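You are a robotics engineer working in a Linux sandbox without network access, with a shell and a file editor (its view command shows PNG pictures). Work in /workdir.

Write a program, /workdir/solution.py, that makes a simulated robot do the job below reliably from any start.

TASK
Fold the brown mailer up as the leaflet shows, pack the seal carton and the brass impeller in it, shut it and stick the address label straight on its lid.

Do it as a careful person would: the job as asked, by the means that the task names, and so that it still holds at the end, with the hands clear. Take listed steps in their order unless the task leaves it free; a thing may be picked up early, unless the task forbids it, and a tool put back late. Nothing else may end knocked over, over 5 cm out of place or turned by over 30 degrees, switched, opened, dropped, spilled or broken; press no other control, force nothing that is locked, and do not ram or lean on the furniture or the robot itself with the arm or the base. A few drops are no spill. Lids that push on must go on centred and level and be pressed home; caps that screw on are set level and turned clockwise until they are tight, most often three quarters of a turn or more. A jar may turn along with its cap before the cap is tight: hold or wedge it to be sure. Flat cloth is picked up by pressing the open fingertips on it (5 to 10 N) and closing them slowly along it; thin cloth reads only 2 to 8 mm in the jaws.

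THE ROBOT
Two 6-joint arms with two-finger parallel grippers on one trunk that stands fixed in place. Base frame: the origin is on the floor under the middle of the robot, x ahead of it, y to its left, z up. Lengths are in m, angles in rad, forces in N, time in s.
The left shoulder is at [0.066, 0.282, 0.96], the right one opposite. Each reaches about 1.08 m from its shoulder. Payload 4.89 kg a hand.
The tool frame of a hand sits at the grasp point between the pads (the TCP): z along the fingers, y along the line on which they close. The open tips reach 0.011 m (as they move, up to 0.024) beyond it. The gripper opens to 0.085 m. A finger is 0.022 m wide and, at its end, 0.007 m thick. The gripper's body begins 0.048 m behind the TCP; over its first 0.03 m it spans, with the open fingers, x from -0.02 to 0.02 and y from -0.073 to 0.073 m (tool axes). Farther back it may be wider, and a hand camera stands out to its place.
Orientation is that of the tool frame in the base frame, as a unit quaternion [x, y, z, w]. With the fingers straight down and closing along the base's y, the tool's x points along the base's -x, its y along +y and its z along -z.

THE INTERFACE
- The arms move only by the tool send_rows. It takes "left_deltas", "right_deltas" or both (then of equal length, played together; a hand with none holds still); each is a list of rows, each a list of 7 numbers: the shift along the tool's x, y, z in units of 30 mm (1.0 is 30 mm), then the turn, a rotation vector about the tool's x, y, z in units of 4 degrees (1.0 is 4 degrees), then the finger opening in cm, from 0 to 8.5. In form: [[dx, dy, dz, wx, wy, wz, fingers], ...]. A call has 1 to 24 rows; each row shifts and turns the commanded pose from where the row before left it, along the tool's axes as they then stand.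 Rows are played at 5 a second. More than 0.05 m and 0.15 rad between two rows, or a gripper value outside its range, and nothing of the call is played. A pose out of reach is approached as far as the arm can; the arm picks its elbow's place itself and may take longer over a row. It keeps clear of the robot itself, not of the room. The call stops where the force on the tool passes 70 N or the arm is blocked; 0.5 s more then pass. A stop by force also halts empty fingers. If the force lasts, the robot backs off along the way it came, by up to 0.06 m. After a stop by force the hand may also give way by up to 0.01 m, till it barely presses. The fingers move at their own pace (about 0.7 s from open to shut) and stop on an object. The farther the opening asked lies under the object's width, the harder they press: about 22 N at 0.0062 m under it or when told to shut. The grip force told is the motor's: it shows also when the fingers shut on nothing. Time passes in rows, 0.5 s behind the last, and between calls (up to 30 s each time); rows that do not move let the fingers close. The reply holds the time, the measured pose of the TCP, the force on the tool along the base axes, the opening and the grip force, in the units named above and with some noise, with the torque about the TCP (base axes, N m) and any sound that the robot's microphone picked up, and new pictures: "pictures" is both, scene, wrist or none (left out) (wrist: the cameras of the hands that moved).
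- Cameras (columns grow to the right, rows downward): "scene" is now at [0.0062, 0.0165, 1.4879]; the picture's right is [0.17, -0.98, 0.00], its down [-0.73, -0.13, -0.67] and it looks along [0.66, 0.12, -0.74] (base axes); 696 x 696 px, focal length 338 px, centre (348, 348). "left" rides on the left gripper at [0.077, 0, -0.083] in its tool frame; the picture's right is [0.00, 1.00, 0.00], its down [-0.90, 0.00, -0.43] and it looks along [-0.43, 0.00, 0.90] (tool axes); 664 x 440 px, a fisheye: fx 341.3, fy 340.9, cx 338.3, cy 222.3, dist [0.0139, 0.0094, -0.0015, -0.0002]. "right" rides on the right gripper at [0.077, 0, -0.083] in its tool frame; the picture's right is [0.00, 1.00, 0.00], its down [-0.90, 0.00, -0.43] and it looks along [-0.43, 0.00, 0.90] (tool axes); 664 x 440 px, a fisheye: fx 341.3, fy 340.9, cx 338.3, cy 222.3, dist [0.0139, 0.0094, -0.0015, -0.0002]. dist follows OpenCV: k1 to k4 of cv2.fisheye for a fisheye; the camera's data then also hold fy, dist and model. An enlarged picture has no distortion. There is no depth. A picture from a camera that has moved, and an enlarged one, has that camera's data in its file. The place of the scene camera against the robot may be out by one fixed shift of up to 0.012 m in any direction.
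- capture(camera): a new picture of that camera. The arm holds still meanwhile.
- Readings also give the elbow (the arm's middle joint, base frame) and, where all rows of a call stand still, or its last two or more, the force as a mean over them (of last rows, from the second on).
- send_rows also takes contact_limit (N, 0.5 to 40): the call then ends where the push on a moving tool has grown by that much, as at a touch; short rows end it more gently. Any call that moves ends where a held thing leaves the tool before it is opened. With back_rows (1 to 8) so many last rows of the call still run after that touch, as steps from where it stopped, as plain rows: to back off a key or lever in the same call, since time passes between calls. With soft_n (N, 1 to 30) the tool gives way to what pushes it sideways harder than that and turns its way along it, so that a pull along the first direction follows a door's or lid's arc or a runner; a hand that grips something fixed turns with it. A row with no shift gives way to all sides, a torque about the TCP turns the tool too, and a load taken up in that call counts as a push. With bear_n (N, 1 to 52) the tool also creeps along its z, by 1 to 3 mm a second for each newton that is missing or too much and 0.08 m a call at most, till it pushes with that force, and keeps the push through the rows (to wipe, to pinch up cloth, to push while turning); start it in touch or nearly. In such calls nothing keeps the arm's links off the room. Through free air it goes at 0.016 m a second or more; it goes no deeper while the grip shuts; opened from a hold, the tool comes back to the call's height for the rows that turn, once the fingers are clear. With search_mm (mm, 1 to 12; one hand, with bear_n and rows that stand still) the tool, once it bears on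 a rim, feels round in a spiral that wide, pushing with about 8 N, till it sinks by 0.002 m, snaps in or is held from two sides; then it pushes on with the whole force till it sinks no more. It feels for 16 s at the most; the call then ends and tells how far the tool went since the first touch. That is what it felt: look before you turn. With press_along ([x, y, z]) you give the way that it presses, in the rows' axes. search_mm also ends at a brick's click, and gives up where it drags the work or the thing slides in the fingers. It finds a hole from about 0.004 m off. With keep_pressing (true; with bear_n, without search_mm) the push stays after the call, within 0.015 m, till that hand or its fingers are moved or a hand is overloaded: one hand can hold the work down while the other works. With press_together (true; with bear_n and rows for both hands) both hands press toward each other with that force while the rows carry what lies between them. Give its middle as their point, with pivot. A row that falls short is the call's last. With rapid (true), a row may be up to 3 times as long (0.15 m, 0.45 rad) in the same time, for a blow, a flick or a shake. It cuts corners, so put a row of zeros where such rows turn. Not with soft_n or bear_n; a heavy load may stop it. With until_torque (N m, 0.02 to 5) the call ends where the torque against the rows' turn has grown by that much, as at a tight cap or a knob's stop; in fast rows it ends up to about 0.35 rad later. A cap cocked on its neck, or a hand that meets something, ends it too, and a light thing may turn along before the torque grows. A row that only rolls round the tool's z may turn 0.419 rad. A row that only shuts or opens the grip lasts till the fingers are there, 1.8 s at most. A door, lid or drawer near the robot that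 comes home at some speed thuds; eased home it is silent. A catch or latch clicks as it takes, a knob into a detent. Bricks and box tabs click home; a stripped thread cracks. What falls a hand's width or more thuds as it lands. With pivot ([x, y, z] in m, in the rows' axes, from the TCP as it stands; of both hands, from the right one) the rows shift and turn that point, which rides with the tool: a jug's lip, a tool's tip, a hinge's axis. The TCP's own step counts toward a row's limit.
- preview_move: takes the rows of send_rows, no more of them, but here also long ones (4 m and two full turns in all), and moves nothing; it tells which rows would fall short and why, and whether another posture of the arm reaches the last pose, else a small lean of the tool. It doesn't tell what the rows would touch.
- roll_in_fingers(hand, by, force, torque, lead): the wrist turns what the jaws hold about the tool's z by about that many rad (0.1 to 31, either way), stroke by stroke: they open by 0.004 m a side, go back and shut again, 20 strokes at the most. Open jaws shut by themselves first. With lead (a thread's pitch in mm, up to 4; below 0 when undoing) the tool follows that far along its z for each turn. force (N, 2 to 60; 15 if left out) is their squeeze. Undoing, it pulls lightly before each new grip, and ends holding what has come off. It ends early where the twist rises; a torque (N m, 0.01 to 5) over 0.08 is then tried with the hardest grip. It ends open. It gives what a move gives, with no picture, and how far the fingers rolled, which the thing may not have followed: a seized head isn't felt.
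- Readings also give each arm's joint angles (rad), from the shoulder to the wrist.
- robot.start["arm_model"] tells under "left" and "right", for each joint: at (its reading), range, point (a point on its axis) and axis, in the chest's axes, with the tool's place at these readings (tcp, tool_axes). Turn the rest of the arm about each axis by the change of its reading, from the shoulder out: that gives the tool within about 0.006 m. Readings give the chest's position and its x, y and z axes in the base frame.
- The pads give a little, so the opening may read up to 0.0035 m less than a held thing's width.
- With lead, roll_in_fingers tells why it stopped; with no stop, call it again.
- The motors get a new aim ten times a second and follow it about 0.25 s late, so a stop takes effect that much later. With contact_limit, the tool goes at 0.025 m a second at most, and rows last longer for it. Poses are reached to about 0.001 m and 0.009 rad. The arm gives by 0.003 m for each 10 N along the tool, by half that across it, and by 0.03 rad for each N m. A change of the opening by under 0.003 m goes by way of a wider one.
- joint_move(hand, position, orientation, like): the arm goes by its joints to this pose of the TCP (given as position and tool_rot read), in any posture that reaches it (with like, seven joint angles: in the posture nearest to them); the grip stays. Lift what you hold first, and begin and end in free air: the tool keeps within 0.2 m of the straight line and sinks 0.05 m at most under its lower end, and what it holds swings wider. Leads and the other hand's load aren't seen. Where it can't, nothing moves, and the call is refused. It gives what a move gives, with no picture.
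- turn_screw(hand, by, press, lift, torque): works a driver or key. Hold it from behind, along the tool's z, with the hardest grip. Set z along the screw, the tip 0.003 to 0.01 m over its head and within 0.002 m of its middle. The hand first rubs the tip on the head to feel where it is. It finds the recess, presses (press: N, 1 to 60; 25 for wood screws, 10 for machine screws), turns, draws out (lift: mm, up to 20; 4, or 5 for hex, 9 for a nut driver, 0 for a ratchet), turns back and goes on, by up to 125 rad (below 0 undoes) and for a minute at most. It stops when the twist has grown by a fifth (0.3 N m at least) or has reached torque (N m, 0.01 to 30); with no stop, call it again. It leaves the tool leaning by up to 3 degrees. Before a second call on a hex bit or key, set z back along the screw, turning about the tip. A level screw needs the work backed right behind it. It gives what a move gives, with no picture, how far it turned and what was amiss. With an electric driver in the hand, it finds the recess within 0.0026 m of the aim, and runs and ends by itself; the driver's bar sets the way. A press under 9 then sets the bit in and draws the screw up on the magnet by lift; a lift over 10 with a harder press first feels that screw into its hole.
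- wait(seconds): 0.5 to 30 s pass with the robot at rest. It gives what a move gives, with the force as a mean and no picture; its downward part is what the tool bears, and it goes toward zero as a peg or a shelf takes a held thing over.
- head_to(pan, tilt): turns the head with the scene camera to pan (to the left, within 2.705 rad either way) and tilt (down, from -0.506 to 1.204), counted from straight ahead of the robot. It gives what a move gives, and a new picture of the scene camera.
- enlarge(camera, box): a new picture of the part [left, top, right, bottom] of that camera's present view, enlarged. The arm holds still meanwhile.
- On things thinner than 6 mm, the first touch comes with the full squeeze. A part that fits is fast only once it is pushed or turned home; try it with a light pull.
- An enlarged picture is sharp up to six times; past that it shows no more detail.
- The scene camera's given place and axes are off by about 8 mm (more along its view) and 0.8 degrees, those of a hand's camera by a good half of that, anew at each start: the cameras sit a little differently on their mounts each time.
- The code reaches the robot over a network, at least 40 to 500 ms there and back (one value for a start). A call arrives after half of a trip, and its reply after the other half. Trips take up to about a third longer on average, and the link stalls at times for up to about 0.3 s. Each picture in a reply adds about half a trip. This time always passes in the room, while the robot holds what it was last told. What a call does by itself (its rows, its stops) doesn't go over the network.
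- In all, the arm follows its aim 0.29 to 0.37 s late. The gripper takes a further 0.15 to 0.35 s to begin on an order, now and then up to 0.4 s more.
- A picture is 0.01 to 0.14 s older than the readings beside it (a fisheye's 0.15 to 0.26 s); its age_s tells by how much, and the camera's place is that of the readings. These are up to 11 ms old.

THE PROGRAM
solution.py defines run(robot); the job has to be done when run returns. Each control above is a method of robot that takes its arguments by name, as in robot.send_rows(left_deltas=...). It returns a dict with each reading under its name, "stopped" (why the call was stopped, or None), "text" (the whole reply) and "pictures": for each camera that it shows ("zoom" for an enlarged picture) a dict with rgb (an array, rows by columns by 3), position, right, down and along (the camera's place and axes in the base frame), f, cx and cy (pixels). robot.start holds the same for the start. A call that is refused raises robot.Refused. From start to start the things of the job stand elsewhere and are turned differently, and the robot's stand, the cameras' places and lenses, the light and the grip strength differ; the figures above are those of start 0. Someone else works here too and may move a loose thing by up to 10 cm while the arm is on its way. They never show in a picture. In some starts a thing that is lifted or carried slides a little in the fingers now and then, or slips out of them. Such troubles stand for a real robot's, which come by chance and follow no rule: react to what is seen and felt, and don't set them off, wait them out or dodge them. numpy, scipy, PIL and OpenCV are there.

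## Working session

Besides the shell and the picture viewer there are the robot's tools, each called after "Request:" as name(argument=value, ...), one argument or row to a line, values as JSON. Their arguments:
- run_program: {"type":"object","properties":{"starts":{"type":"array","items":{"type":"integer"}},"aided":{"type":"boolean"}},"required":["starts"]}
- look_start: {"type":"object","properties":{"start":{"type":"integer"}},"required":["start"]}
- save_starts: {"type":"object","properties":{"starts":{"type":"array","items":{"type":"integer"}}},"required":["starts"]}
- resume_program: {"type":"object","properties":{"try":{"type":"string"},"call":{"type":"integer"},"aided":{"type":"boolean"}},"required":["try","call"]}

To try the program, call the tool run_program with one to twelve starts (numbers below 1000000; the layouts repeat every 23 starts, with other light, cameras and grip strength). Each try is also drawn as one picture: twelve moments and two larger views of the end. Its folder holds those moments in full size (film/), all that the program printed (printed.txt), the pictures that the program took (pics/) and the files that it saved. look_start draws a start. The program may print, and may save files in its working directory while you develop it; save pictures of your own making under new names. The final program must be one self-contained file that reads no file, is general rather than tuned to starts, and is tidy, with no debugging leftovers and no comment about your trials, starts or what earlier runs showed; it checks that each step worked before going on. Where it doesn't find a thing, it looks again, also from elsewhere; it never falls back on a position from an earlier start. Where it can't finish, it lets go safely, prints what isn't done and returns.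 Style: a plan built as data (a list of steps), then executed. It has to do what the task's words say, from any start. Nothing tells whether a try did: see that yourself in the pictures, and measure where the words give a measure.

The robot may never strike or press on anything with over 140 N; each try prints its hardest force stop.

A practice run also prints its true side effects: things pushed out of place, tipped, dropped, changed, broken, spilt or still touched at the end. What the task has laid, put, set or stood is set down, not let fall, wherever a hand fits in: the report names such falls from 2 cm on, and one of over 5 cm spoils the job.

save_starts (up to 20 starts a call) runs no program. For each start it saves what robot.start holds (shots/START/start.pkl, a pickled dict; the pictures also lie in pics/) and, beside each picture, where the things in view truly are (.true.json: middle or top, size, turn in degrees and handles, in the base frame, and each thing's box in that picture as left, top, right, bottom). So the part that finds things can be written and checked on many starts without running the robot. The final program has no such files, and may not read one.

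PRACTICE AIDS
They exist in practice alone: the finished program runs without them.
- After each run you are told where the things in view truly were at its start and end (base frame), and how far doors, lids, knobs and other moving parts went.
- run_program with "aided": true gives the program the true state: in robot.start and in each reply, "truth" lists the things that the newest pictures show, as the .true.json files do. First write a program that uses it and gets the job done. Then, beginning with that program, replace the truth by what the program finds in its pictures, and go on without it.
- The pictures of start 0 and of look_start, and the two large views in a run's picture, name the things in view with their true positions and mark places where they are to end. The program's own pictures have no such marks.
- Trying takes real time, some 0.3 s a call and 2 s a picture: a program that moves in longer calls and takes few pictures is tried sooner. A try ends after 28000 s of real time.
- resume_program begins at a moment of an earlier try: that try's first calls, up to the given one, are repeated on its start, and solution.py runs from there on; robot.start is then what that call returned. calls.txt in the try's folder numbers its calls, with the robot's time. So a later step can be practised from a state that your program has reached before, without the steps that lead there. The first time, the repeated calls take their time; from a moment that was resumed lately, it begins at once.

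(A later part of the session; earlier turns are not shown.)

Request:
run_program(
  starts=[0,1,3,6,11,13],
  aided=true,
)

```text
start 0: the program ran to its end; ended at 492 s after 237 calls; force stops 0; side effects: none; picture: runs/049_start0/film.png
truly, at the start (base frame, m): brown mailer middle [0.724, 0.101, 0.741], turned -103.0 degrees; seal carton middle [0.834, -0.19, 0.749], turned -50.0 degrees; brown mailer inside top [0.728, 0.1, 0.743], turned -103.0 degrees; brass impeller middle [0.728, -0.191, 0.749], turned 21.0 degrees; address label middle [0.857, 0.378, 0.815], turned -76.0 degrees; brown mailer left front ear middle [0.666, 0.233, 0.741], turned to -0.0 degrees (shut 90.0, open 0.0); brown mailer left inner wall middle [0.769, 0.29, 0.741], turned to 0.0 degrees (shut 90.0, open 0.0); brown mailer left wall top middle [0.761, 0.257, 0.741], turned to 0.0 degrees (shut 90.0, open 0.0); brown mailer left outer wall middle [0.753, 0.223, 0.741], turned to -0.0 degrees (shut 90.0, open 0.0); brown mailer front wall middle [0.639, 0.122, 0.741], turned to 0.0 degrees (shut 90.0, open 0.0); label feeder middle [0.891, 0.387, 0.777], turned -76.0 degrees; brown mailer left back ear middle [0.835, 0.193, 0.741], turned to 0.0 degrees (shut 90.0, open 0.0); brown mailer right inner wall middle [0.679, -0.088, 0.741], turned to 0.0 degrees (shut 90.0, open 0.0); brown mailer right wall top middle [0.687, -0.054, 0.741], turned to 0.0 degrees (shut 90.0, open 0.0); brown mailer right front ear middle [0.613, 0.009, 0.741], turned to -0.0 degrees (shut 90.0, open 0.0); brown mailer right outer wall middle [0.695, -0.02, 0.741], turned to -0.0 degrees (shut 90.0, open 0.0)
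truly, at the end (base frame, m): brown mailer middle [0.681, 0.066, 0.741], turned -90.0 degrees; address label middle [0.857, 0.378, 0.815], turned -76.0 degrees; brown mailer right wall top middle [0.681, -0.024, 0.805], turned to 89.4 degrees (shut 90.0, open 0.0); brown mailer left wall top middle [0.681, 0.156, 0.804], turned to 91.9 degrees (shut 90.0, open 0.0); brown mailer right outer wall middle [0.681, -0.028, 0.773], turned to 89.6 degrees (shut 90.0, open 0.0); brown mailer left outer wall middle [0.681, 0.159, 0.773], turned to 89.6 degrees (shut 90.0, open 0.0); brown mailer right inner wall middle [0.681, -0.021, 0.774], turned to 89.9 degrees (shut 90.0, open 0.0); brown mailer left inner wall middle [0.681, 0.152, 0.773], turned to 87.4 degrees (shut 90.0, open 0.0); brown mailer right lid wing middle [0.682, -0.015, 0.779], turned to 92.8 degrees (shut 90.0, open 0.0); brown mailer left lid wing middle [0.682, 0.146, 0.779], turned to 93.9 degrees (shut 90.0, open 0.0); label feeder middle [0.891, 0.387, 0.777], turned -76.0 degrees; brown mailer lid middle [0.681, 0.066, 0.802], turned to 91.2 degrees (shut 90.0, open 0.0); brown mailer front wall middle [0.624, 0.066, 0.773], turned to 89.0 degrees (shut 90.0, open 0.0); brown mailer tuck flap middle [0.627, 0.066, 0.772], turned to 88.4 degrees (shut 90.0, open 0.0); brown mailer back wall middle [0.737, 0.066, 0.773], turned to 91.2 degrees (shut 90.0, open 0.0); scrap tray middle [0.73, -0.47, 0.755], turned -90.0 degrees
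truly, parts that move: brown mailer left front ear turns from 90 (shut) to 0 (open) degrees: -0 at the start, -0 to 160 on the way, 89.5 at the end; brown mailer left inner wall turns from 90 (shut) to 0 (open) degrees: 0 at the start, 0 to 110.2 on the way, 87.4 at the end; brown mailer left wall top turns from 90 (shut) to 0 (open) degrees: 0 at the start, 0 to 93.5 on the way, 91.9 at the end; brown mailer left outer wall turns from 90 (shut) to 0 (open) degrees: -0 at the start, -0 to 90.4 on the way, 89.6 at the end; brown mailer front wall turns from 90 (shut) to 0 (open) degrees: 0 at the start, -1.2 to 132.5 on the way, 89 at the end; brown mailer left back ear turns from 90 (shut) to 0 (open) degrees: 0 at the start, -20.9 to 148.5 on the way, 89.5 at the end; brown mailer right inner wall turns from 90 (shut) to 0 (open) degrees: 0 at the start, 0 to 114.1 on the way, 89.9 at the end; brown mailer right wall top turns from 90 (shut) to 0 (open) degrees: 0 at the start, 0 to 90.8 on the way, 89.4 at the end
Could not shut the lid: its check failed. Not done: shut the lid; peel the label off the feeder; lay the label on the lid; press the label on; take the hands away.
repeats 14:pack 20:shut_lid 20:shut_lid 20:shut_lid

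start 1: the program ran to its end; ended at 392 s after 178 calls; force stops 0; side effects: none; picture: runs/049_start1/film.png
truly, at the start (base frame, m): brown mailer middle [0.743, 0.005, 0.741], turned -83.0 degrees; seal carton middle [0.834, -0.328, 0.749], turned -110.0 degrees; brown mailer inside top [0.747, 0.006, 0.743], turned -83.0 degrees; brass impeller middle [0.967, -0.136, 0.749], turned 139.0 degrees; address label middle [0.688, 0.352, 0.815], turned -89.0 degrees; label feeder middle [0.723, 0.353, 0.777], turned -89.0 degrees; brown mailer left inner wall middle [0.72, 0.198, 0.741], turned to 0.0 degrees (shut 90.0, open 0.0); brown mailer left wall top middle [0.724, 0.164, 0.741], turned to 0.0 degrees (shut 90.0, open 0.0); brown mailer left outer wall middle [0.728, 0.129, 0.741], turned to -0.0 degrees (shut 90.0, open 0.0); brown mailer left front ear middle [0.644, 0.109, 0.741], turned to -0.0 degrees (shut 90.0, open 0.0); brown mailer left back ear middle [0.816, 0.13, 0.741], turned to 0.0 degrees (shut 90.0, open 0.0); brown mailer left lid wing middle [0.904, 0.131, 0.741], turned to 0.0 degrees (shut 90.0, open 0.0); brown mailer front wall middle [0.656, -0.006, 0.741], turned to 0.0 degrees (shut 90.0, open 0.0); brown mailer back wall middle [0.831, 0.016, 0.741], turned to -0.0 degrees (shut 90.0, open 0.0); brown mailer right inner wall middle [0.767, -0.188, 0.741], turned to 0.0 degrees (shut 90.0, open 0.0); brown mailer right front ear middle [0.671, -0.12, 0.741], turned to -0.0 degrees (shut 90.0, open 0.0)
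truly, at the end (base frame, m): brown mailer middle [0.65, -0.001, 0.741], turned -99.0 degrees; seal carton middle [0.662, 0.03, 0.752], turned 172.0 degrees; brown mailer inside top [0.653, -0.002, 0.743], turned -99.0 degrees; brass impeller middle [1.033, -0.071, 0.749], turned 134.0 degrees; address label middle [0.688, 0.352, 0.815], turned -89.0 degrees; brown mailer tuck flap middle [0.72, -0.013, 0.942], turned to 0.6 degrees (shut 90.0, open 0.0); brown mailer right lid wing middle [0.698, -0.116, 0.859], turned to 1.3 degrees (shut 90.0, open 0.0); brown mailer lid middle [0.715, -0.012, 0.859], turned to 1.4 degrees (shut 90.0, open 0.0); brown mailer back wall middle [0.708, -0.011, 0.773], turned to 84.6 degrees (shut 90.0, open 0.0); brown mailer left lid wing middle [0.731, 0.092, 0.859], turned to 0.0 degrees (shut 90.0, open 0.0); brown mailer right back ear middle [0.669, -0.096, 0.774], turned to 89.5 degrees (shut 90.0, open 0.0); brown mailer right wall top middle [0.635, -0.09, 0.805], turned to 78.5 degrees (shut 90.0, open 0.0); label feeder middle [0.723, 0.353, 0.777], turned -89.0 degrees; brown mailer right inner wall middle [0.636, -0.087, 0.775], turned to 100.8 degrees (shut 90.0, open 0.0); brown mailer right outer wall middle [0.635, -0.094, 0.773], turned to 89.7 degrees (shut 90.0, open 0.0); brown mailer left wall top middle [0.664, 0.088, 0.805], turned to 89.8 degrees (shut 90.0, open 0.0)
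truly, parts that move: brown mailer left inner wall turns from 90 (shut) to 0 (open) degrees: 0 at the start, 0 to 109 on the way, 89.6 at the end; brown mailer left wall top turns from 90 (shut) to 0 (open) degrees: 0 at the start, 0 to 91 on the way, 89.8 at the end; brown mailer left outer wall turns from 90 (shut) to 0 (open) degrees: -0 at the start, -0 to 90.4 on the way, 89.5 at the end; brown mailer left front ear turns from 90 (shut) to 0 (open) degrees: -0 at the start, -0 to 154.8 on the way, 89.5 at the end; brown mailer left back ear turns from 90 (shut) to 0 (open) degrees: 0 at the start, -20.3 to 151.1 on the way, 89.5 at the end; brown mailer left lid wing turns from 90 (shut) to 0 (open) degrees: 0 at the start, 0 to 0 on the way, 0 at the end; brown mailer front wall turns from 90 (shut) to 0 (open) degrees: 0 at the start, -1 to 132.4 on the way, 90 at the end; brown mailer back wall turns from 90 (shut) to 0 (open) degrees: -0 at the start, -0.7 to 143.7 on the way, 84.6 at the end
Could not pack the brass impeller: the impeller is not to be reached. Not done: pack the brass impeller; hold the lid by its left wing; fold the tuck flap; take the right wing; swing the wings in; crease the wings; shut the lid; peel the label off the feeder; lay the label on the lid; press the label on; take the hands away.
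repeats 14:pack

start 3: the program ran to its end; ended at 99 s after 42 calls; force stops 1, the hardest at 70 N; side effects: none; picture: runs/049_start3/film.png
truly, at the start (base frame, m): brown mailer middle [0.81, 0.042, 0.741], turned 32.0 degrees; seal carton middle [0.847, -0.25, 0.749], turned 97.0 degrees; brown mailer inside top [0.808, 0.045, 0.743], turned 32.0 degrees; brass impeller middle [0.933, -0.304, 0.749], turned -60.0 degrees; address label middle [0.806, 0.379, 0.815], turned -129.0 degrees; brown mailer left lid wing middle [0.628, 0.133, 0.741], turned to 0.0 degrees (shut 90.0, open 0.0); brown mailer tuck flap middle [0.672, 0.259, 0.741], turned to -0.0 degrees (shut 90.0, open 0.0); brown mailer left inner wall middle [0.646, -0.062, 0.741], turned to 0.0 degrees (shut 90.0, open 0.0); brown mailer lid middle [0.717, 0.189, 0.741], turned to -0.0 degrees (shut 90.0, open 0.0); brown mailer left front ear middle [0.76, -0.093, 0.741], turned to -0.0 degrees (shut 90.0, open 0.0); brown mailer left wall top middle [0.675, -0.044, 0.741], turned to 0.0 degrees (shut 90.0, open 0.0); brown mailer left back ear middle [0.667, 0.053, 0.741], turned to 0.0 degrees (shut 90.0, open 0.0); scrap tray middle [0.73, -0.52, 0.755], turned -90.0 degrees; brown mailer left outer wall middle [0.705, -0.025, 0.741], turned to -0.0 degrees (shut 90.0, open 0.0); brown mailer back wall middle [0.763, 0.116, 0.741], turned to -0.0 degrees (shut 90.0, open 0.0); brown mailer right lid wing middle [0.805, 0.246, 0.741], turned to 0.0 degrees (shut 90.0, open 0.0)
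truly, at the end (base frame, m): brown mailer middle [0.743, -0.024, 0.742], turned -33.0 degrees; seal carton middle [0.847, -0.25, 0.749], turned 97.0 degrees; brown mailer inside top [0.745, -0.02, 0.743], turned -33.0 degrees; brass impeller middle [0.933, -0.304, 0.749], turned -60.0 degrees; address label middle [0.81, 0.378, 0.815], turned -125.0 degrees; label feeder middle [0.839, 0.357, 0.777], turned -125.0 degrees; brown mailer right front ear middle [0.791, -0.159, 0.742], turned to 0.0 degrees (shut 90.0, open 0.0); brown mailer tuck flap middle [0.884, 0.191, 0.742], turned to 0.0 degrees (shut 90.0, open 0.0); brown mailer left lid wing middle [0.751, 0.18, 0.742], turned to 0.1 degrees (shut 90.0, open 0.0); brown mailer lid middle [0.839, 0.122, 0.742], turned to 0.0 degrees (shut 90.0, open 0.0); brown mailer right wall top middle [0.877, -0.112, 0.742], turned to 0.0 degrees (shut 90.0, open 0.0); brown mailer right outer wall middle [0.847, -0.093, 0.742], turned to -0.0 degrees (shut 90.0, open 0.0); brown mailer right inner wall middle [0.905, -0.131, 0.742], turned to 0.0 degrees (shut 90.0, open 0.0); brown mailer front wall middle [0.695, -0.097, 0.742], turned to 0.0 degrees (shut 90.0, open 0.0); brown mailer left back ear middle [0.695, 0.112, 0.742], turned to 0.0 degrees (shut 90.0, open 0.0); brown mailer back wall middle [0.792, 0.05, 0.742], turned to -0.0 degrees (shut 90.0, open 0.0)
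truly, parts that move: brown mailer left lid wing turns from 90 (shut) to 0 (open) degrees: 0 at the start, 0 to 0.1 on the way, 0.1 at the end; brown mailer tuck flap turns from 90 (shut) to 0 (open) degrees: -0 at the start, -0 to 0.1 on the way, 0 at the end; brown mailer left inner wall turns from 90 (shut) to 0 (open) degrees: 0 at the start, 0 to 0 on the way, -0 at the end; brown mailer lid turns from 90 (shut) to 0 (open) degrees: -0 at the start, -0 to -0 on the way, 0 at the end; brown mailer left front ear turns from 90 (shut) to 0 (open) degrees: -0 at the start, -0 to -0 on the way, 0 at the end; brown mailer left wall top turns from 90 (shut) to 0 (open) degrees: 0 at the start, -0.1 to 0 on the way, -0.1 at the end; brown mailer left back ear turns from 90 (shut) to 0 (open) degrees: 0 at the start, 0 to 0 on the way, 0 at the end; brown mailer left outer wall turns from 90 (shut) to 0 (open) degrees: -0 at the start, -0 to 0.1 on the way, 0.1 at the end
Could not slide the blank to the edge of the table: stopped in row 4 (left hand): the force on the tool passed its limit at 70 N (the readings are from after the stop); the commanded pose is now the measured one. Not done: slide the blank to the edge of the table; raise the back wall; raise the front wall; hold the front wall with the right hand; fold the left ears; hold the front wall with the left hand; fold the right ears; set the back wall upright; roll and lock the right side wall; change hands on the front wall; roll and lock the left side wall; push the tray onto the table; pack the seal carton; pack the brass impeller; hold the lid by its left wing; fold the tuck flap; take the right wing; swing the wings in; crease the wings; shut the lid; peel the label off the feeder; lay the label on the lid;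 press the label on; take the hands away.
repeats 1:slide_blank 1:slide_blank 1:slide_blank

start 6: the program ran to its end; ended at 511 s after 251 calls; force stops 0; side effects: none; picture: runs/049_start6/film.png
truly, at the start (base frame, m): brown mailer middle [0.746, 0.055, 0.741], turned -87.0 degrees; seal carton middle [0.942, -0.162, 0.749], turned -74.0 degrees; brown mailer inside top [0.75, 0.055, 0.743], turned -87.0 degrees; brass impeller middle [0.843, -0.25, 0.749], turned -80.0 degrees; address label middle [0.933, 0.448, 0.815], turned -114.0 degrees; brown mailer left front ear middle [0.654, 0.166, 0.741], turned to -0.0 degrees (shut 90.0, open 0.0); brown mailer right front ear middle [0.665, -0.064, 0.741], turned to -0.0 degrees (shut 90.0, open 0.0); brown mailer right inner wall middle [0.755, -0.139, 0.741], turned to 0.0 degrees (shut 90.0, open 0.0); brown mailer right wall top middle [0.753, -0.105, 0.741], turned to 0.0 degrees (shut 90.0, open 0.0); brown mailer right outer wall middle [0.752, -0.07, 0.741], turned to -0.0 degrees (shut 90.0, open 0.0); brown mailer front wall middle [0.658, 0.051, 0.741], turned to -0.0 degrees (shut 90.0, open 0.0); brown mailer left wall top middle [0.739, 0.215, 0.741], turned to 0.0 degrees (shut 90.0, open 0.0); brown mailer left outer wall middle [0.74, 0.18, 0.741], turned to -0.0 degrees (shut 90.0, open 0.0); brown mailer left inner wall middle [0.737, 0.249, 0.741], turned to 0.0 degrees (shut 90.0, open 0.0); brown mailer right back ear middle [0.838, -0.056, 0.741], turned to 0.0 degrees (shut 90.0, open 0.0); brown mailer left back ear middle [0.827, 0.174, 0.741], turned to 0.0 degrees (shut 90.0, open 0.0)
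truly, at the end (base frame, m): brown mailer middle [0.74, 0.055, 0.741], turned -89.0 degrees; address label middle [0.743, 0.036, 0.804], turned -89.0 degrees; brown mailer right wall top middle [0.741, -0.035, 0.805], turned to 85.7 degrees (shut 90.0, open 0.0); brown mailer left wall top middle [0.739, 0.146, 0.804], turned to 91.2 degrees (shut 90.0, open 0.0); brown mailer right outer wall middle [0.741, -0.038, 0.773], turned to 89.6 degrees (shut 90.0, open 0.0); brown mailer left outer wall middle [0.739, 0.149, 0.773], turned to 89.6 degrees (shut 90.0, open 0.0); brown mailer right inner wall middle [0.741, -0.031, 0.774], turned to 93.6 degrees (shut 90.0, open 0.0); brown mailer left inner wall middle [0.739, 0.142, 0.773], turned to 88.1 degrees (shut 90.0, open 0.0); brown mailer right lid wing middle [0.743, -0.024, 0.779], turned to 95.4 degrees (shut 90.0, open 0.0); brown mailer left lid wing middle [0.741, 0.136, 0.779], turned to 92.9 degrees (shut 90.0, open 0.0); scrap tray middle [0.78, -0.47, 0.755], turned -90.0 degrees; brown mailer lid middle [0.742, 0.055, 0.802], turned to 92.7 degrees (shut 90.0, open 0.0); brown mailer front wall middle [0.683, 0.055, 0.773], turned to 89.0 degrees (shut 90.0, open 0.0); brown mailer tuck flap middle [0.687, 0.055, 0.772], turned to 86.7 degrees (shut 90.0, open 0.0); label feeder middle [0.965, 0.433, 0.777], turned -114.0 degrees; brown mailer back wall middle [0.796, 0.056, 0.773], turned to 89.7 degrees (shut 90.0, open 0.0)
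truly, parts that move: brown mailer left front ear turns from 90 (shut) to 0 (open) degrees: -0 at the start, -0 to 155.5 on the way, 89.5 at the end; brown mailer right front ear turns from 90 (shut) to 0 (open) degrees: -0 at the start, -0 to 160 on the way, 89.5 at the end; brown mailer right inner wall turns from 90 (shut) to 0 (open) degrees: 0 at the start, 0 to 113.7 on the way, 93.6 at the end; brown mailer right wall top turns from 90 (shut) to 0 (open) degrees: 0 at the start, 0 to 88 on the way, 85.7 at the end; brown mailer right outer wall turns from 90 (shut) to 0 (open) degrees: -0 at the start, -0 to 90.4 on the way, 89.6 at the end; brown mailer front wall turns from 90 (shut) to 0 (open) degrees: -0 at the start, -1.2 to 133 on the way, 89 at the end; brown mailer left wall top turns from 90 (shut) to 0 (open) degrees: 0 at the start, 0 to 92.2 on the way, 91.2 at the end; brown mailer left outer wall turns from 90 (shut) to 0 (open) degrees: -0 at the start, -0 to 90.4 on the way, 89.6 at the end
The mailer is folded, packed, shut and labelled.
repeats

start 11: the program ran to its end; ended at 439 s after 204 calls; force stops 0; side effects: none; picture: runs/049_start11/film.png
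truly, at the start (base frame, m): brown mailer middle [0.725, 0.133, 0.741], turned -55.0 degrees; seal carton middle [0.802, -0.185, 0.749], turned 27.0 degrees; brown mailer inside top [0.728, 0.135, 0.743], turned -55.0 degrees; brass impeller middle [0.66, -0.09, 0.749], turned 131.0 degrees; address label middle [0.823, 0.49, 0.815], turned -95.0 degrees; brown mailer left inner wall middle [0.613, 0.291, 0.741], turned to 0.0 degrees (shut 90.0, open 0.0); brown mailer left back ear middle [0.73, 0.276, 0.741], turned to 0.0 degrees (shut 90.0, open 0.0); brown mailer left wall top middle [0.633, 0.263, 0.741], turned to 0.0 degrees (shut 90.0, open 0.0); label feeder middle [0.858, 0.487, 0.777], turned -95.0 degrees; brown mailer left lid wing middle [0.807, 0.319, 0.741], turned to 0.0 degrees (shut 90.0, open 0.0); brown mailer left outer wall middle [0.653, 0.235, 0.741], turned to -0.0 degrees (shut 90.0, open 0.0); brown mailer right front ear middle [0.72, -0.011, 0.741], turned to -0.0 degrees (shut 90.0, open 0.0); brown mailer front wall middle [0.653, 0.082, 0.741], turned to 0.0 degrees (shut 90.0, open 0.0); brown mailer left front ear middle [0.588, 0.177, 0.741], turned to -0.0 degrees (shut 90.0, open 0.0); brown mailer back wall middle [0.797, 0.183, 0.741], turned to -0.0 degrees (shut 90.0, open 0.0); brown mailer lid middle [0.868, 0.233, 0.741], turned to -0.0 degrees (shut 90.0, open 0.0)
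truly, at the end (base frame, m): brown mailer middle [0.676, 0.233, 0.741], turned -86.0 degrees; seal carton middle [0.673, 0.272, 0.752], turned 2.0 degrees; brown mailer inside top [0.68, 0.233, 0.743], turned -86.0 degrees; brass impeller middle [0.677, 0.209, 0.752], turned 103.0 degrees; address label middle [0.829, 0.485, 0.815], turned -91.0 degrees; brown mailer left lid wing middle [0.718, 0.317, 0.862], turned to 92.9 degrees (shut 90.0, open 0.0); brown mailer left wall top middle [0.671, 0.323, 0.804], turned to 90.6 degrees (shut 90.0, open 0.0); brown mailer tuck flap middle [0.73, 0.236, 0.93], turned to 59.0 degrees (shut 90.0, open 0.0); label feeder middle [0.865, 0.485, 0.777], turned -91.0 degrees; brown mailer left back ear middle [0.705, 0.325, 0.774], turned to 89.5 degrees (shut 90.0, open 0.0); brown mailer lid middle [0.746, 0.237, 0.859], turned to -1.3 degrees (shut 90.0, open 0.0); brown mailer right lid wing middle [0.728, 0.157, 0.862], turned to 98.0 degrees (shut 90.0, open 0.0); brown mailer left outer wall middle [0.67, 0.326, 0.773], turned to 89.5 degrees (shut 90.0, open 0.0); brown mailer left inner wall middle [0.671, 0.319, 0.773], turned to 88.7 degrees (shut 90.0, open 0.0); brown mailer left front ear middle [0.639, 0.321, 0.772], turned to 89.5 degrees (shut 90.0, open 0.0); brown mailer right wall top middle [0.682, 0.143, 0.805], turned to 87.0 degrees (shut 90.0, open 0.0)
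truly, parts that move: brown mailer left inner wall turns from 90 (shut) to 0 (open) degrees: 0 at the start, 0 to 109.5 on the way, 88.7 at the end; brown mailer left back ear turns from 90 (shut) to 0 (open) degrees: 0 at the start, -10.8 to 144.6 on the way, 89.5 at the end; brown mailer left wall top turns from 90 (shut) to 0 (open) degrees: 0 at the start, 0 to 92 on the way, 90.6 at the end; brown mailer left lid wing turns from 90 (shut) to 0 (open) degrees: 0 at the start, -0.4 to 172 on the way, 92.9 at the end; brown mailer left outer wall turns from 90 (shut) to 0 (open) degrees: -0 at the start, -0 to 90.4 on the way, 89.5 at the end; brown mailer right front ear turns from 90 (shut) to 0 (open) degrees: -0 at the start, -0.1 to 157.8 on the way, 89.5 at the end; brown mailer front wall turns from 90 (shut) to 0 (open) degrees: 0 at the start, -1.3 to 134 on the way, 89.8 at the end; brown mailer left front ear turns from 90 (shut) to 0 (open) degrees: -0 at the start, -0 to 160.4 on the way, 89.5 at the end
Could not crease the wings: its check failed. Not done: crease the wings; shut the lid; peel the label off the feeder; lay the label on the lid; press the label on; take the hands away.
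repeats 1:slide_blank 19:pinch_wings 19:pinch_wings 19:pinch_wings

start 13: the program ran to its end; ended at 89 s after 38 calls; force stops 0; side effects: none; picture: runs/049_start13/film.png
truly, at the start (base frame, m): brown mailer middle [0.827, 0.164, 0.741], turned 139.0 degrees; seal carton middle [0.842, -0.196, 0.749], turned 149.0 degrees; brown mailer inside top [0.825, 0.161, 0.743], turned 139.0 degrees; brass impeller middle [0.948, -0.096, 0.749], turned 114.0 degrees; address label middle [0.898, 0.437, 0.815], turned -68.0 degrees; brown mailer right inner wall middle [0.68, 0.291, 0.741], turned to 0.0 degrees (shut 90.0, open 0.0); brown mailer right wall top middle [0.706, 0.269, 0.741], turned to 0.0 degrees (shut 90.0, open 0.0); brown mailer right front ear middle [0.796, 0.305, 0.741], turned to -0.0 degrees (shut 90.0, open 0.0); brown mailer right outer wall middle [0.732, 0.246, 0.741], turned to -0.0 degrees (shut 90.0, open 0.0); label feeder middle [0.931, 0.45, 0.777], turned -68.0 degrees; brown mailer right back ear middle [0.683, 0.174, 0.741], turned to 0.0 degrees (shut 90.0, open 0.0); brown mailer front wall middle [0.884, 0.231, 0.741], turned to 0.0 degrees (shut 90.0, open 0.0)
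truly, at the end (base frame, m): brown mailer middle [0.81, 0.155, 0.742], turned 175.0 degrees; seal carton middle [0.842, -0.196, 0.749], turned 149.0 degrees; brown mailer inside top [0.81, 0.151, 0.743], turned 175.0 degrees; brass impeller middle [0.948, -0.096, 0.749], turned 114.0 degrees; address label middle [0.883, 0.572, 0.815], turned -117.0 degrees; label feeder middle [0.915, 0.555, 0.777], turned -117.0 degrees; brown mailer tuck flap middle [0.789, -0.101, 0.742], turned to 0.0 degrees (shut 90.0, open 0.0); brown mailer left lid wing middle [0.901, -0.027, 0.742], turned to -0.0 degrees (shut 90.0, open 0.0); brown mailer lid middle [0.796, -0.018, 0.742], turned to -0.1 degrees (shut 90.0, open 0.0); brown mailer left back ear middle [0.918, 0.06, 0.742], turned to 0.1 degrees (shut 90.0, open 0.0); brown mailer back wall middle [0.803, 0.068, 0.742], turned to 0.0 degrees (shut 90.0, open 0.0); brown mailer right lid wing middle [0.691, -0.01, 0.742], turned to 0.1 degrees (shut 90.0, open 0.0); brown mailer right back ear middle [0.689, 0.079, 0.742], turned to 0.0 degrees (shut 90.0, open 0.0); brown mailer front wall middle [0.818, 0.243, 0.742], turned to 0.0 degrees (shut 90.0, open 0.0); brown mailer left outer wall middle [0.935, 0.145, 0.742], turned to -0.0 degrees (shut 90.0, open 0.0); brown mailer left wall top middle [0.97, 0.142, 0.742], turned to 0.0 degrees (shut 90.0, open 0.0)
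truly, parts that move: brown mailer right inner wall turns from 90 (shut) to 0 (open) degrees: 0 at the start, 0 to 0 on the way, 0 at the end; brown mailer right wall top turns from 90 (shut) to 0 (open) degrees: 0 at the start, 0 to 0.1 on the way, 0.1 at the end; brown mailer right front ear turns from 90 (shut) to 0 (open) degrees: -0 at the start, -0 to 0.1 on the way, 0.1 at the end; brown mailer right outer wall turns from 90 (shut) to 0 (open) degrees: -0 at the start, -0 to -0 on the way, 0 at the end; brown mailer right back ear turns from 90 (shut) to 0 (open) degrees: 0 at the start, 0 to 0 on the way, 0 at the end; brown mailer front wall turns from 90 (shut) to 0 (open) degrees: 0 at the start, 0 to 0 on the way, 0 at the end; brown mailer left lid wing turns from 90 (shut) to 0 (open) degrees: 0 at the start, 0 to 0 on the way, -0 at the end; brown mailer tuck flap turns from 90 (shut) to 0 (open) degrees: -0 at the start, -0 to 0.2 on the way, 0 at the end
Could not slide the blank to the edge of the table: the mailer does not look as it should. Not done: slide the blank to the edge of the table; raise the back wall; raise the front wall; hold the front wall with the right hand; fold the left ears; hold the front wall with the left hand; fold the right ears; set the back wall upright; roll and lock the right side wall; change hands on the front wall; roll and lock the left side wall; push the tray onto the table; pack the seal carton; pack the brass impeller; hold the lid by its left wing; fold the tuck flap; take the right wing; swing the wings in; crease the wings; shut the lid; peel the label off the feeder; lay the label on the lid; press the label on; take the hands away.
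repeats 1:slide_blank 1:slide_blank
```

```bash
cd /workdir; cat > lg.sh <<'E'
#!/bin/bash
# lg.sh run start [from-step]
grep -v "^      c" runs/$1_start$2/log.txt | grep -v "as much as was asked" | awk -v f=${3:-0} 'BEGIN{on=(f==0)} {if(on)print} $1==f-1 && $2 ~ /:$/ {on=1}' | cut -c1-${4:-170}
E
chmod +x lg.sh; ./lg.sh 049 0 13; echo; ./lg.sh 049 11 17; ./lg.sh 049 11 | head -14
```

```text
    find c116 carton True [ 833. -190.  -49.] true [ 834. -190.  -50.]
    find c128 carton True [682.1 101.7   0. ] true [682. 102.   0.]
    fit c130 q0.93 true-est(-0.8 -0.5 z1.0 yaw -0.3 tilt 0) Ba 85/85 Li -1/0
13 pack: True c130 t284 Ba=85
    find c132 impeller True [ 728. -190.    0.] true [ 728. -191.   21.]
    find c138 impeller True [ 773. -118.    0.] true [ 775. -118.   14.]
    fit c140 q0.92 true-est(-0.9 -0.5 z1.0 yaw -0.3 tilt 0) Ba 85/85 Li -1/0
14 pack: False c140 t300 Ba=85
    find c142 impeller True [ 774. -117.    0.] true [ 775. -118.   14.]
    find c152 impeller True [680.8  42.5   0. ] true [681.  42. -18.]
    fit c154 q0.93 true-est(-0.9 -0.5 z1.0 yaw -0.3 tilt 0) Ba 85/85 Li -1/0
14 pack: True c154 t324 Ba=85
15 take_wing: True c157 t333 Ba=85
    fit c169 q0.92 true-est(-1.0 -1.3 z1.0 yaw 0.0 tilt 0) Ba 86/85 Li -2/-0 Tu 57/58
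16 fold_tuck: True c169 t357 Ba=85 Tu=58
17 take_wing: True c172 t363 Ba=85 Tu=58
    fit c179 q0.93 true-est(-0.7 -1.4 z1.0 yaw 0.2 tilt 0) Ba 85/85 Li -1/0 LW 51/53 RW 52/54
18 swing_wings: True c179 t381 Ba=85 Tu=58 LW=53 RW=54
    fit c185 q0.83 true-est(-1.3 -1.1 z1.0 yaw -0.5 tilt 0) Ba 85/85 Li -2/-1 LW 91/94 RW 95/93
19 pinch_wings: True c185 t395 Ba=85 Tu=58 LW=94 RW=93
    fit c199 q0.88 true-est(-1.4 -0.8 z1.0 yaw -0.2 tilt 0) Ba 91/85 Li 121/91 Tu 90/88
    fit c201 q0.73 true-est(-0.4 0.2 z1.0 yaw 0.1 tilt 0) Li 86/91
20 shut_lid: False c201 t423 Ba=85 LW=94
    fit c214 q0.86 true-est(-1.4 -0.8 z1.0 yaw -0.1 tilt 0) Ba 91/91 Li 121/91 Tu 90/88
    fit c216 q0.72 true-est(-0.5 0.2 z1.0 yaw 0.4 tilt 0) Li 86/91
20 shut_lid: False c216 t450 LW=94
    fit c229 q0.87 true-est(-1.3 -0.9 z1.0 yaw -0.0 tilt 0) Ba 91/91 Li 121/91 Tu 90/88
    fit c231 q0.71 true-est(-0.6 0.2 z1.0 yaw 0.5 tilt 0) Li 86/91
20 shut_lid: False c231 t478 LW=94

17 take_wing: True c168 t358 Ba=84 Tu=60
    fit c175 q0.92 true-est(1.0 -1.2 z1.0 yaw -0.2 tilt 0) Ba 85/84 Li -2/-1 LW 52/54 RW 50/53
18 swing_wings: True c175 t375 Ba=84 Tu=60 LW=54 RW=53
    fit c181 q0.92 true-est(1.3 -0.4 z1.0 yaw 0.2 tilt 0) Ba 82/84 Li 0/-2 LW 88/93 RW 80/92
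19 pinch_wings: False c181 t388 Ba=84 Tu=59 LW=93
    fit c187 q0.37 true-est(-25.1 -1.2 z1.0 yaw 0.1 tilt 0) Ba 81/84 Li 1/-1 LW 56/93 RW 80/92
    fit c189 q0.90 true-est(0.8 -1.2 z1.0 yaw 0.2 tilt 0) Ba 83/84 Li -0/-1 LW 90/93 RW 80/92
19 pinch_wings: False c189 t401 Ba=84 Tu=59 LW=93
    fit c196 q0.43 true-est(-3.9 -1.5 z1.0 yaw 0.3 tilt 0) Ba 84/84 Li -3/-1 LW 84/93 RW 80/98
    fit c198 q0.86 true-est(0.8 -1.4 z1.0 yaw 0.5 tilt 0) Ba 83/84 Li -0/-1 LW 89/93 RW 80/98
19 pinch_wings: False c198 t420 Ba=84 Tu=59 RW=98 RT=87
    fit c13 q0.98 true-est(0.3 0.2 z1.0 yaw -0.1 tilt 0)
    label fit q1.00 [822.  490.1  -4.8] ([0.823, 0.49, 0.815], -95.0, 0, [0.814, 0.816])
    find c13 label True [822.  490.1  -4.8] true [823. 490. -95.]
    find c13 carton True [ 802. -184.   26.] true [ 802. -185.   27.]
    find c13 impeller True [660. -90.   0.] true [660. -90. 131.]
0 survey: True c13 t12
    fit c15 q0.99 true-est(0.2 0.1 z1.0 yaw -0.1 tilt 0)
    fit c20 q0.98 true-est(0.6 -0.2 z2.0 yaw -0.5 tilt 0)
1 slide_blank: False c20 t32
    fit c22 q0.99 true-est(0.6 -0.2 z2.0 yaw -0.5 tilt 0)
    fit c27 q0.99 true-est(0.5 -0.5 z2.0 yaw -0.4 tilt 0)
1 slide_blank: True c27 t45
    fit c29 q0.99 true-est(0.2 -0.5 z2.0 yaw -0.3 tilt 0)
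    fit c43 q0.99 true-est(-0.2 0.7 z1.0 yaw -0.4 tilt 0) Ba 80/82 Li 3/1
```

```bash
cd /workdir && grep -n "^1[23] " runs/049_start1/log.txt; awk '/^12 push/{on=1} on' runs/049_start1/log.txt | cut -c1-150 | head -80
```

```text
117:12 push_inland: True c108 t264 Ba=84 RT=78 RI=101
135:13 pack: True c124 t294 Ba=84 RT=78 RI=101
12 push_inland: True c108 t264 Ba=84 RT=78 RI=101
      c109 R[303.5 156.5  90.1] F[0.2 0.7 0. ] g71.9 
    find c110 carton True [ 833. -328.   71.] true [ 834. -328. -110.]
      c111 R[307.4 157.8  34.1] F[0.6 0.  0.1] g71.9 
      c112 R[303.6 158.   10.8] F[-0.5 -0.  -0.1] g71.9 
      c113 R[305.7 157.1   9.7] F[-0.2  0.2  0.3] g47.9 
      c114 R[305.8 156.   28.4] F[ 0.1  0.8 -0.9] g47.9 
      c115 R[188.4   1.7  31. ] F[-0.5 -0.3 -0.3] g47.9 
      c116 R[-10.7   1.1  20.4] F[-0.3  0.1 -1. ] g47.9 
    c117 !! stopped in row 1 (right hand): the force on the tool changed by as much as was asked; the commanded pose now lies on the row's line, as fa
      c117 R[-11.6   2.3   6.4] F[-0.2 -0.1 -0.1] g47.9 touch
      c118 R[-11.5   2.2   7.3] F[ 0.1 -0.2  0. ] g56.0 
      c119 R[-40.2   3.   18.9] F[ 0.1 -0.1  1.1] g59.9 
      c120 R[-21.2   0.6  60.6] F[ 0.3 -0.2  0. ] g59.9 
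      c121 R[-19.9   2.6 109.9] F[0.1 0.  0.4] g59.9 
    find c122 carton True [681.7  13.8   0. ] true [681.  13. 180.]
      c123 R[292.9 -70.5 153.8] F[-0.   0.6  0.1] g0.0 
    fit c124 q0.94 true-est(-0.3 -1.2 z1.0 yaw 0.3 tilt 0) Ba 85/84 Li -1/0
13 pack: True c124 t294 Ba=84 RT=78 RI=101
      c125 R[111.1 227.7  92.2] F[-0.8 -0.3  0.2] g76.5 
    find c126 impeller True [ 966. -136.    0.] true [ 967. -136.  139.]
      c127 R[ 95.5 341.2  42.6] F[-0.2 -0.2  0.5] g24.6 
      c128 R[ 93.5 343.2   8. ] F[0.2 0.1 0.6] g24.6 
      c129 R[142.1 216.5   7.8] F[0.5 0.  0.4] g24.6 
      c130 R[137.1 228.4  59.6] F[0.4 0.3 0. ] g24.6 
      c131 R[149.2 182.4  92. ] F[ 0.5 -0.2  0.4] g76.0 
    find c132 impeller False  true [1033.  -71.  134.]
      c133 R[291.6 -72.4 156.8] F[ 0.3  0.3 -0.6] g0.0 
      c134 R[ 291.6 -147.6  149.8] F[ 0.1 -0.8 -0.4] g0.0 
    find c136 impeller False  true [1033.  -71.  134.]
      c137 R[ 418.2 -101.   148.6] F[0.4 0.2 0.3] g0.0 
    find c139 impeller True [1022.  -76.    0.] true [1033.  -71.  134.]
      c140 R[ 56.9 196.9  95.3] F[-0.5 -0.2  0. ] g76.2 
    find c141 impeller True [1031.  -71.    0.] true [1033.  -71.  134.]
    c142 !! right hand out of reach, approached as far as the arm can: row 7 (row 7: joint 3 at its end (1 is at the shoulder); short by 0.026 m and 0
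      c142 R[ 42.4 336.2  78.8] F[-0.5  0.6  0.7] g24.4 
    c143 !! right hand out of reach, approached as far as the arm can: row 1 (row 1: joint 3 at its end (1 is at the shoulder); short by 0.027 m and 0
      c143 R[ 42.2 341.   67.4] F[ 0.2 -0.2 -0.4] g24.4 
      c144 R[125.7 208.2  47.3] F[-1.  -0.1  0. ] g24.4 
      c145 R[ 73.3 202.4  46.4] F[ 0.2 -0.4  0.2] g24.4 
      c146 R[ 80.9 172.8  98.1] F[ 0.  -0.9  0.7] g76.5 
    find c147 impeller False  true [1033.  -71.  134.]
      c148 R[334.   14.9 241.5] F[-0.2 -0.6  0.7] g0.1 
      c149 R[ 357.4 -162.9  175.4] F[ 0.4 -0.7 -0.4] g0.1 
    find c151 impeller False  true [1033.  -71.  134.]
      c152 R[405.4 -86.3 149.7] F[-0.1  0.7  0. ] g0.1 
    find c154 impeller False  true [1033.  -71.  134.]
      c155 R[254.9 102.1 173.4] F[-0.3  0.2  0.5] g0.1 
    find c157 impeller False  true [1033.  -71.  134.]
      c158 R[266.1  13.9 245.4] F[ 0.3 -0.6  0.1] g0.1 
    find c160 impeller True [1031.  -70.    0.] true [1033.  -71.  134.]
      c161 R[47.4 95.6 28. ] F[-0.1  0.2  0. ] g76.4 
    find c162 impeller False  true [1033.  -71.  134.]
    c163 !! right hand out of reach, approached as far as the arm can: row 5 (row 5: joint 3 at its end (1 is at the shoulder); short by 0.022 m and 0
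      c163 R[164.6 218.7  94.9] F[ 0.1  0.7 -1. ] g76.4 
    c164 !! right hand out of reach, approached as far as the arm can: row 1 (row 1: joint 3 at its end (1 is at the shoulder); short by 0.033 m and 0
      c164 R[174.6 220.2  90.7] F[-0.1  0.3 -0.1] g0.0 
    find c166 impeller True [1045.  -72.    0.] true [1033.  -71.  134.]
    c167 !! right hand out of reach, approached as far as the arm can: row 6 (row 6: joint 3 at its end (1 is at the shoulder); short by 0.018 m and 0
      c167 R[281.3 280.5 144.4] F[0.7 0.1 0.3] g76.9 
    find c168 impeller True [1032.  -74.    0.] true [1033.  -71.  134.]
      c169 R[ 96.9 142.2   9. ] F[ 1.   2.8 53.3] g34.6 
    c170 !! stopped in row 1 (right hand): the force on the tool changed by as much as was asked; the commanded pose now lies on the row's line, as fa
      c170 R[ 95.2 148.2   0.3] F[3.6 0.9 7.5] g29.5 touch
      c171 R[ 78.4 195.2   6.6] F[1.1 0.7 2.8] g25.4 
      c172 R[ 74.9 217.7  56.3] F[-0.   0.3  0.6] g23.8 
14 pack: raised c172 t376 Ba=85 RT=78 RI=101
      c173 L[-291.4 -128.2  128.9] F[ 0.1 -0.   0. ] g13.9 
      c174 L[-310.7 -138.8  193.6] F[0.5 0.3 0.6] g13.9 
      c175 L[-308.8 -141.   201. ] F[-0.2  0.7 -0.4] g13.9 
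      c176 R[ 75.  217.5  56.1] F[-0.1  0.1  0.1] g37.4 
      c177 R[ 82.4 177.9 118.1] F[ 0.3 -0.8 -0.1] g37.4 
      c178 R[ 83.2 180.  198.1] F[1.  0.3 0.9] g37.4 
```

```bash
cd /workdir && ls runs/049_start0/pics | grep png | tail -12 | tr '\n' ' '; ls runs/049_start11/pics | grep png | tail -8 | tr '\n' ' '; echo; cat runs/049_start3/log.txt | cut -c1-170 | tail -42;  cat runs/049_start13/log.txt | cut -c1-200 | tail -36
```

```text
200_zoom.png 211_zoom.png 218_zoom.png 233_zoom.png 234_left.png 235_right.png 250_zoom.png 251_left.png 252_right.png 266_zoom.png 267_left.png 268_right.png 207_zoom.png 214_zoom.png 221_zoom.png 222_scene.png 223_zoom.png 230_zoom.png 231_scene.png 232_zoom.png 
      c9 L[-150.2   -0.5  170.9] F[-0.1 -0.  -0.1] g0.0 R[149.7   0.1 169.3] F[-0.1  0.1 -0.1] g0.0 
    fit c13 q0.95 true-est(-0.7 0.5 z1.0 yaw -0.5 tilt 0)
    label fit q0.99 [807.9 378.  -38.6] ([0.806, 0.379, 0.815], -129.0, 0, [0.814, 0.816])
    find c13 label True [807.9 378.  -38.6] true [ 806.  379. -129.]
    find c13 carton True [ 847. -250.  -84.] true [ 847. -250.   97.]
    find c13 impeller True [ 934. -303.    0.] true [ 933. -304.  -60.]
0 survey: True c13 t15
      c14 L[-209.1   14.9   33.8] F[-0.3  0.2  0.2] g0.0 R[184.3 -37.2  34.4] F[-0.4  0.2  0.8] g0.0 
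    fit c15 q0.99 true-est(-0.8 0.5 z1.0 yaw -0.5 tilt 0)
      c16 L[ 99.3 235.1   0.8] F[ 0.3 -0.2 -0.2] g0.0 R[-157.8  -69.6    0.3] F[-1.2  0.6  0. ] g0.0 
      c17 L[ 99.3 235.1   0.4] F[-0.6  0.8  4.4] g0.0 R[-157.8  -69.7    0.3] F[0.3 2.  5. ] g0.0 
      c18 L[130.1  37.7   3.1] F[-0.5  1.6  4.7] g0.0 R[-248.1  -28.7    0.4] F[ 1.6 -1.   3.4] g0.0 
      c19 L[138.   35.3  39.7] F[ 0.7 -0.4  0.9] g0.0 R[-255.   -27.8   38. ] F[ 0.7 -0.7  0.1] g0.0 
    fit c20 q0.12 true-est(10.9 29.6 z2.0 yaw 8.2 tilt 0)
    fit c22 q1.00 true-est(-0.2 -0.1 z2.0 yaw -0.4 tilt 0)
1 slide_blank: False c22 t42
      c23 L[ 96.4 236.4  32.7] F[ 0.3  0.4 -0.5] g0.0 R[-156.5  -71.2   35.4] F[-0.3  0.1  0.5] g0.0 
    fit c24 q1.00 true-est(-0.2 -0.1 z2.0 yaw -0.4 tilt 0)
      c25 L[ 98.6 235.2   1. ] F[ 1.2 -0.1  0. ] g0.0 R[-160.2  -71.1    1.3] F[ 0.7  0.3 -0.2] g0.0 
      c26 L[ 98.6 235.2   1.2] F[-0.  -0.2 -0.2] g0.0 R[-158.2  -70.     1.3] F[ 0.1 -0.1 -0.3] g0.0 
      c27 L[136.8 228.3   2.9] F[-0.4  0.2  0. ] g0.0 R[-186.1   26.1    3.3] F[ 0.4 -1.3  4.7] g0.0 
      c28 L[141.2 232.5  41.3] F[-0.3  0.1 -0.3] g0.0 R[-191.9   22.8   39. ] F[ 1.3  0.3 -1.3] g0.0 
    fit c29 q1.00 true-est(-0.4 -0.4 z2.0 yaw 0.2 tilt 0)
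1 slide_blank: False c29 t57
    c30 !! right hand out of reach, approached as far as the arm can: row 10 (row 10: joint 3 at its end (1 is at the shoulder); short by 0.028 m and 0.017 rad)
      c30 L[-96.9 234.9 110. ] F[0.  0.7 0.2] g0.0 R[132.9 -63.4 111.2] F[0.7 0.7 0.5] g0.0 
    fit c31 q0.99 true-est(-0.6 -0.6 z2.0 yaw 0.2 tilt 0)
      c32 L[-99.1 235.6   0.3] F[-0.4  0.1  2.7] g0.0 R[153.3 -74.7   0.1] F[-0.7 -0.3  2.2] g0.0 
    c33 !! right hand out of reach, approached as far as the arm can: row 1 (row 1: joint 3 at its end (1 is at the shoulder); short by 0.005 m and 0.0 rad)
      c33 L[-99.2 235.6   0.3] F[-0.9 -0.6  2.6] g0.0 R[153.3 -74.7   0.1] F[-0.8 -1.   2.6] g0.0 
    c34 !! right hand out of reach, approached as far as the arm can: row 1 (row 1: joint 3 at its end (1 is at the shoulder); short by 0.006 m and 0.0 rad)
      c34 L[-94.  230.2   0.2] F[-2.6  1.9  6.7] g0.0 R[152.4 -73.1   0.4] F[ 0.6 -0.8  5.3] g0.0 
      c35 L[-30.2 239.8   0.4] F[-0.8 -1.7  3. ] g0.0 R[  78.8 -134.2    0.3] F[2.1 1.9 6.1] g0.0 
    c36 !! stopped in row 4 (left hand): the force on the tool passed its limit at 70 N (the readings are from after the stop); the commanded pose is now the measured one
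      c36 L[  7.9 262.1   3.9] F[-1.  -1.2 -0.2] g0.0 R[  19.9 -198.2    2.3] F[-0.3 -0.7  0.8] g0.0 touch
1 slide_blank: raised c36 t75
      c37 L[  7.7 261.    3.7] F[-1.3 -2.9  0.7] g13.2 
      c38 L[  8.  262.1  71.4] F[-0.6  0.4 -0.1] g13.9 
      c39 L[ 10.3 262.7 199.2] F[ 0.1 -0.4  1.3] g13.9 
      c40 R[  22.3 -195.9    0.8] F[0.1 0.1 0.3] g14.0 
      c41 R[  21.8 -194.5   71.8] F[0.2 0.6 0.4] g14.0 
      c42 R[  21.9 -196.8  201.3] F[-0.4  0.2 -2. ] g14.0 
      c9 L[-151.2   -0.5  169.8] F[ 0.2  0.2 -0.2] g0.1 R[151.2   0.2 170.5] F[0.  0.1 0.1] g0.2 
    fit c13 q0.98 true-est(0.5 -0.4 z1.0 yaw -0.4 tilt 0)
    label fit q1.00 [897.  435.6  22. ] ([0.898, 0.437, 0.815], -68.0, 0, [0.814, 0.816])
    find c13 label True [897.  435.6  22. ] true [898. 437. -68.]
    find c13 carton True [ 842. -195.  -32.] true [ 842. -196.  149.]
    find c13 impeller True [948. -96.   0.] true [948. -96. 114.]
0 survey: True c13 t17
      c14 L[-191.7  -28.5   34.8] F[-1.   0.4 -0.5] g0.1 R[210.1 -29.8  35.1] F[-0.2  0.1  0.3] g0.2 
    fit c15 q0.99 true-est(0.6 -0.4 z1.0 yaw -0.4 tilt 0)
      c16 L[159.4 -71.5   0.1] F[0.8 0.9 0.4] g0.1 R[-99.5 235.5   0.3] F[ 0.2 -0.4  0.2] g0.2 
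      c17 L[159.4 -71.5   0.1] F[0.  0.2 0.5] g0.1 R[-99.6 235.5   0.2] F[ 0.1 -0.1 -0.2] g0.2 
      c18 L[173.5  54.5   0.8] F[-0.2 -0.8  0.4] g0.1 R[-203.5  125.2    2.8] F[1.8 3.7 9.2] g0.2 
      c19 L[180.8  54.7  39.5] F[-0.8 -0.8  0.1] g0.1 R[-209.6  124.3   41.3] F[-0.2 -1.1  0.5] g0.2 
    fit c20 q0.99 true-est(0.7 -0.7 z2.0 yaw -0.0 tilt 0)
1 slide_blank: False c20 t44
    c21 !! left hand out of reach, approached as far as the arm can: row 10 (row 10: joint 3 at its end (1 is at the shoulder); short by 0.026 m and 0.0 rad)
      c21 L[-133.4  -68.1  109.2] F[-0.5 -0.  -0.3] g0.1 R[ 99.6 235.6 107.6] F[ 0.1  0.  -0.2] g0.2 
    fit c22 q0.98 true-est(0.8 -0.8 z2.0 yaw -0.0 tilt 0)
    c23 !! left hand out of reach, approached as far as the arm can: row 3 (row 3: joint 3 at its end (1 is at the shoulder); short by 0.008 m and 0.0 rad)
      c23 L[-141.9  -70.4   74.7] F[ 0.3 -0.1  0.2] g0.1 R[ 98.5 234.8  67.4] F[ 0.2 -0.2 -0.7] g0.2 
    c24 !! left hand out of reach, approached as far as the arm can: row 1 (row 1: joint 3 at its end (1 is at the shoulder); short by 0.013 m and 0.0 rad)
      c24 L[-146.1  -70.7   50.2] F[ 0.3 -0.1 -0.7] g0.1 R[ 98.9 235.1  33. ] F[ 0.7 -0.4 -0.1] g0.2 
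    c25 !! left hand out of reach, approached as far as the arm can: row 1 (row 1: joint 3 at its end (1 is at the shoulder); short by 0.01 m and 0.0 rad)
      c25 L[-146.2  -69.7   44.5] F[-0.2  0.1 -0.2] g0.1 R[ 93.4 229.6  37.6] F[0.8 0.3 0.8] g0.2 
      c26 L[-101.6 -128.4   29.1] F[ 0.3 -0.1  0. ] g0.1 R[ 44.2 229.4  21.7] F[-0.4 -0.1 -0.1] g0.2 
      c27 L[   8.5 -354.7   37. ] F[-0.2  0.2  0.7] g0.1 R[-62.9 271.6  37.9] F[ 0.9 -0.2 -0.8] g0.2 
    fit c28 q0.04 true-est(-40.0 125.7 z2.0 yaw -70.6 tilt 0)
    fit c30 q0.11 true-est(-50.7 56.5 z2.0 yaw -108.7 tilt 0)
    fit c32 q0.11 true-est(-50.6 56.6 z2.0 yaw -108.8 tilt 0)
1 slide_blank: raised c32 t62
      c33 L[   8.6 -354.6   36.6] F[ 0.1 -0.   0.1] g14.0 
      c34 L[  10.5 -353.4  106.2] F[ 0.5  0.4 -0.1] g14.0 
      c35 L[   7.5 -356.3  199.9] F[ 0.3 -0.6  0.3] g14.0 
      c36 R[-63.  271.6  37.6] F[-0.   0.  -0.1] g13.9 
      c37 R[-63.4 271.  106.5] F[ 0.1  0.7 -0.2] g13.9 
      c38 R[-65.5 268.6 201.5] F[-0.9 -1.1  0.5] g13.9 
```

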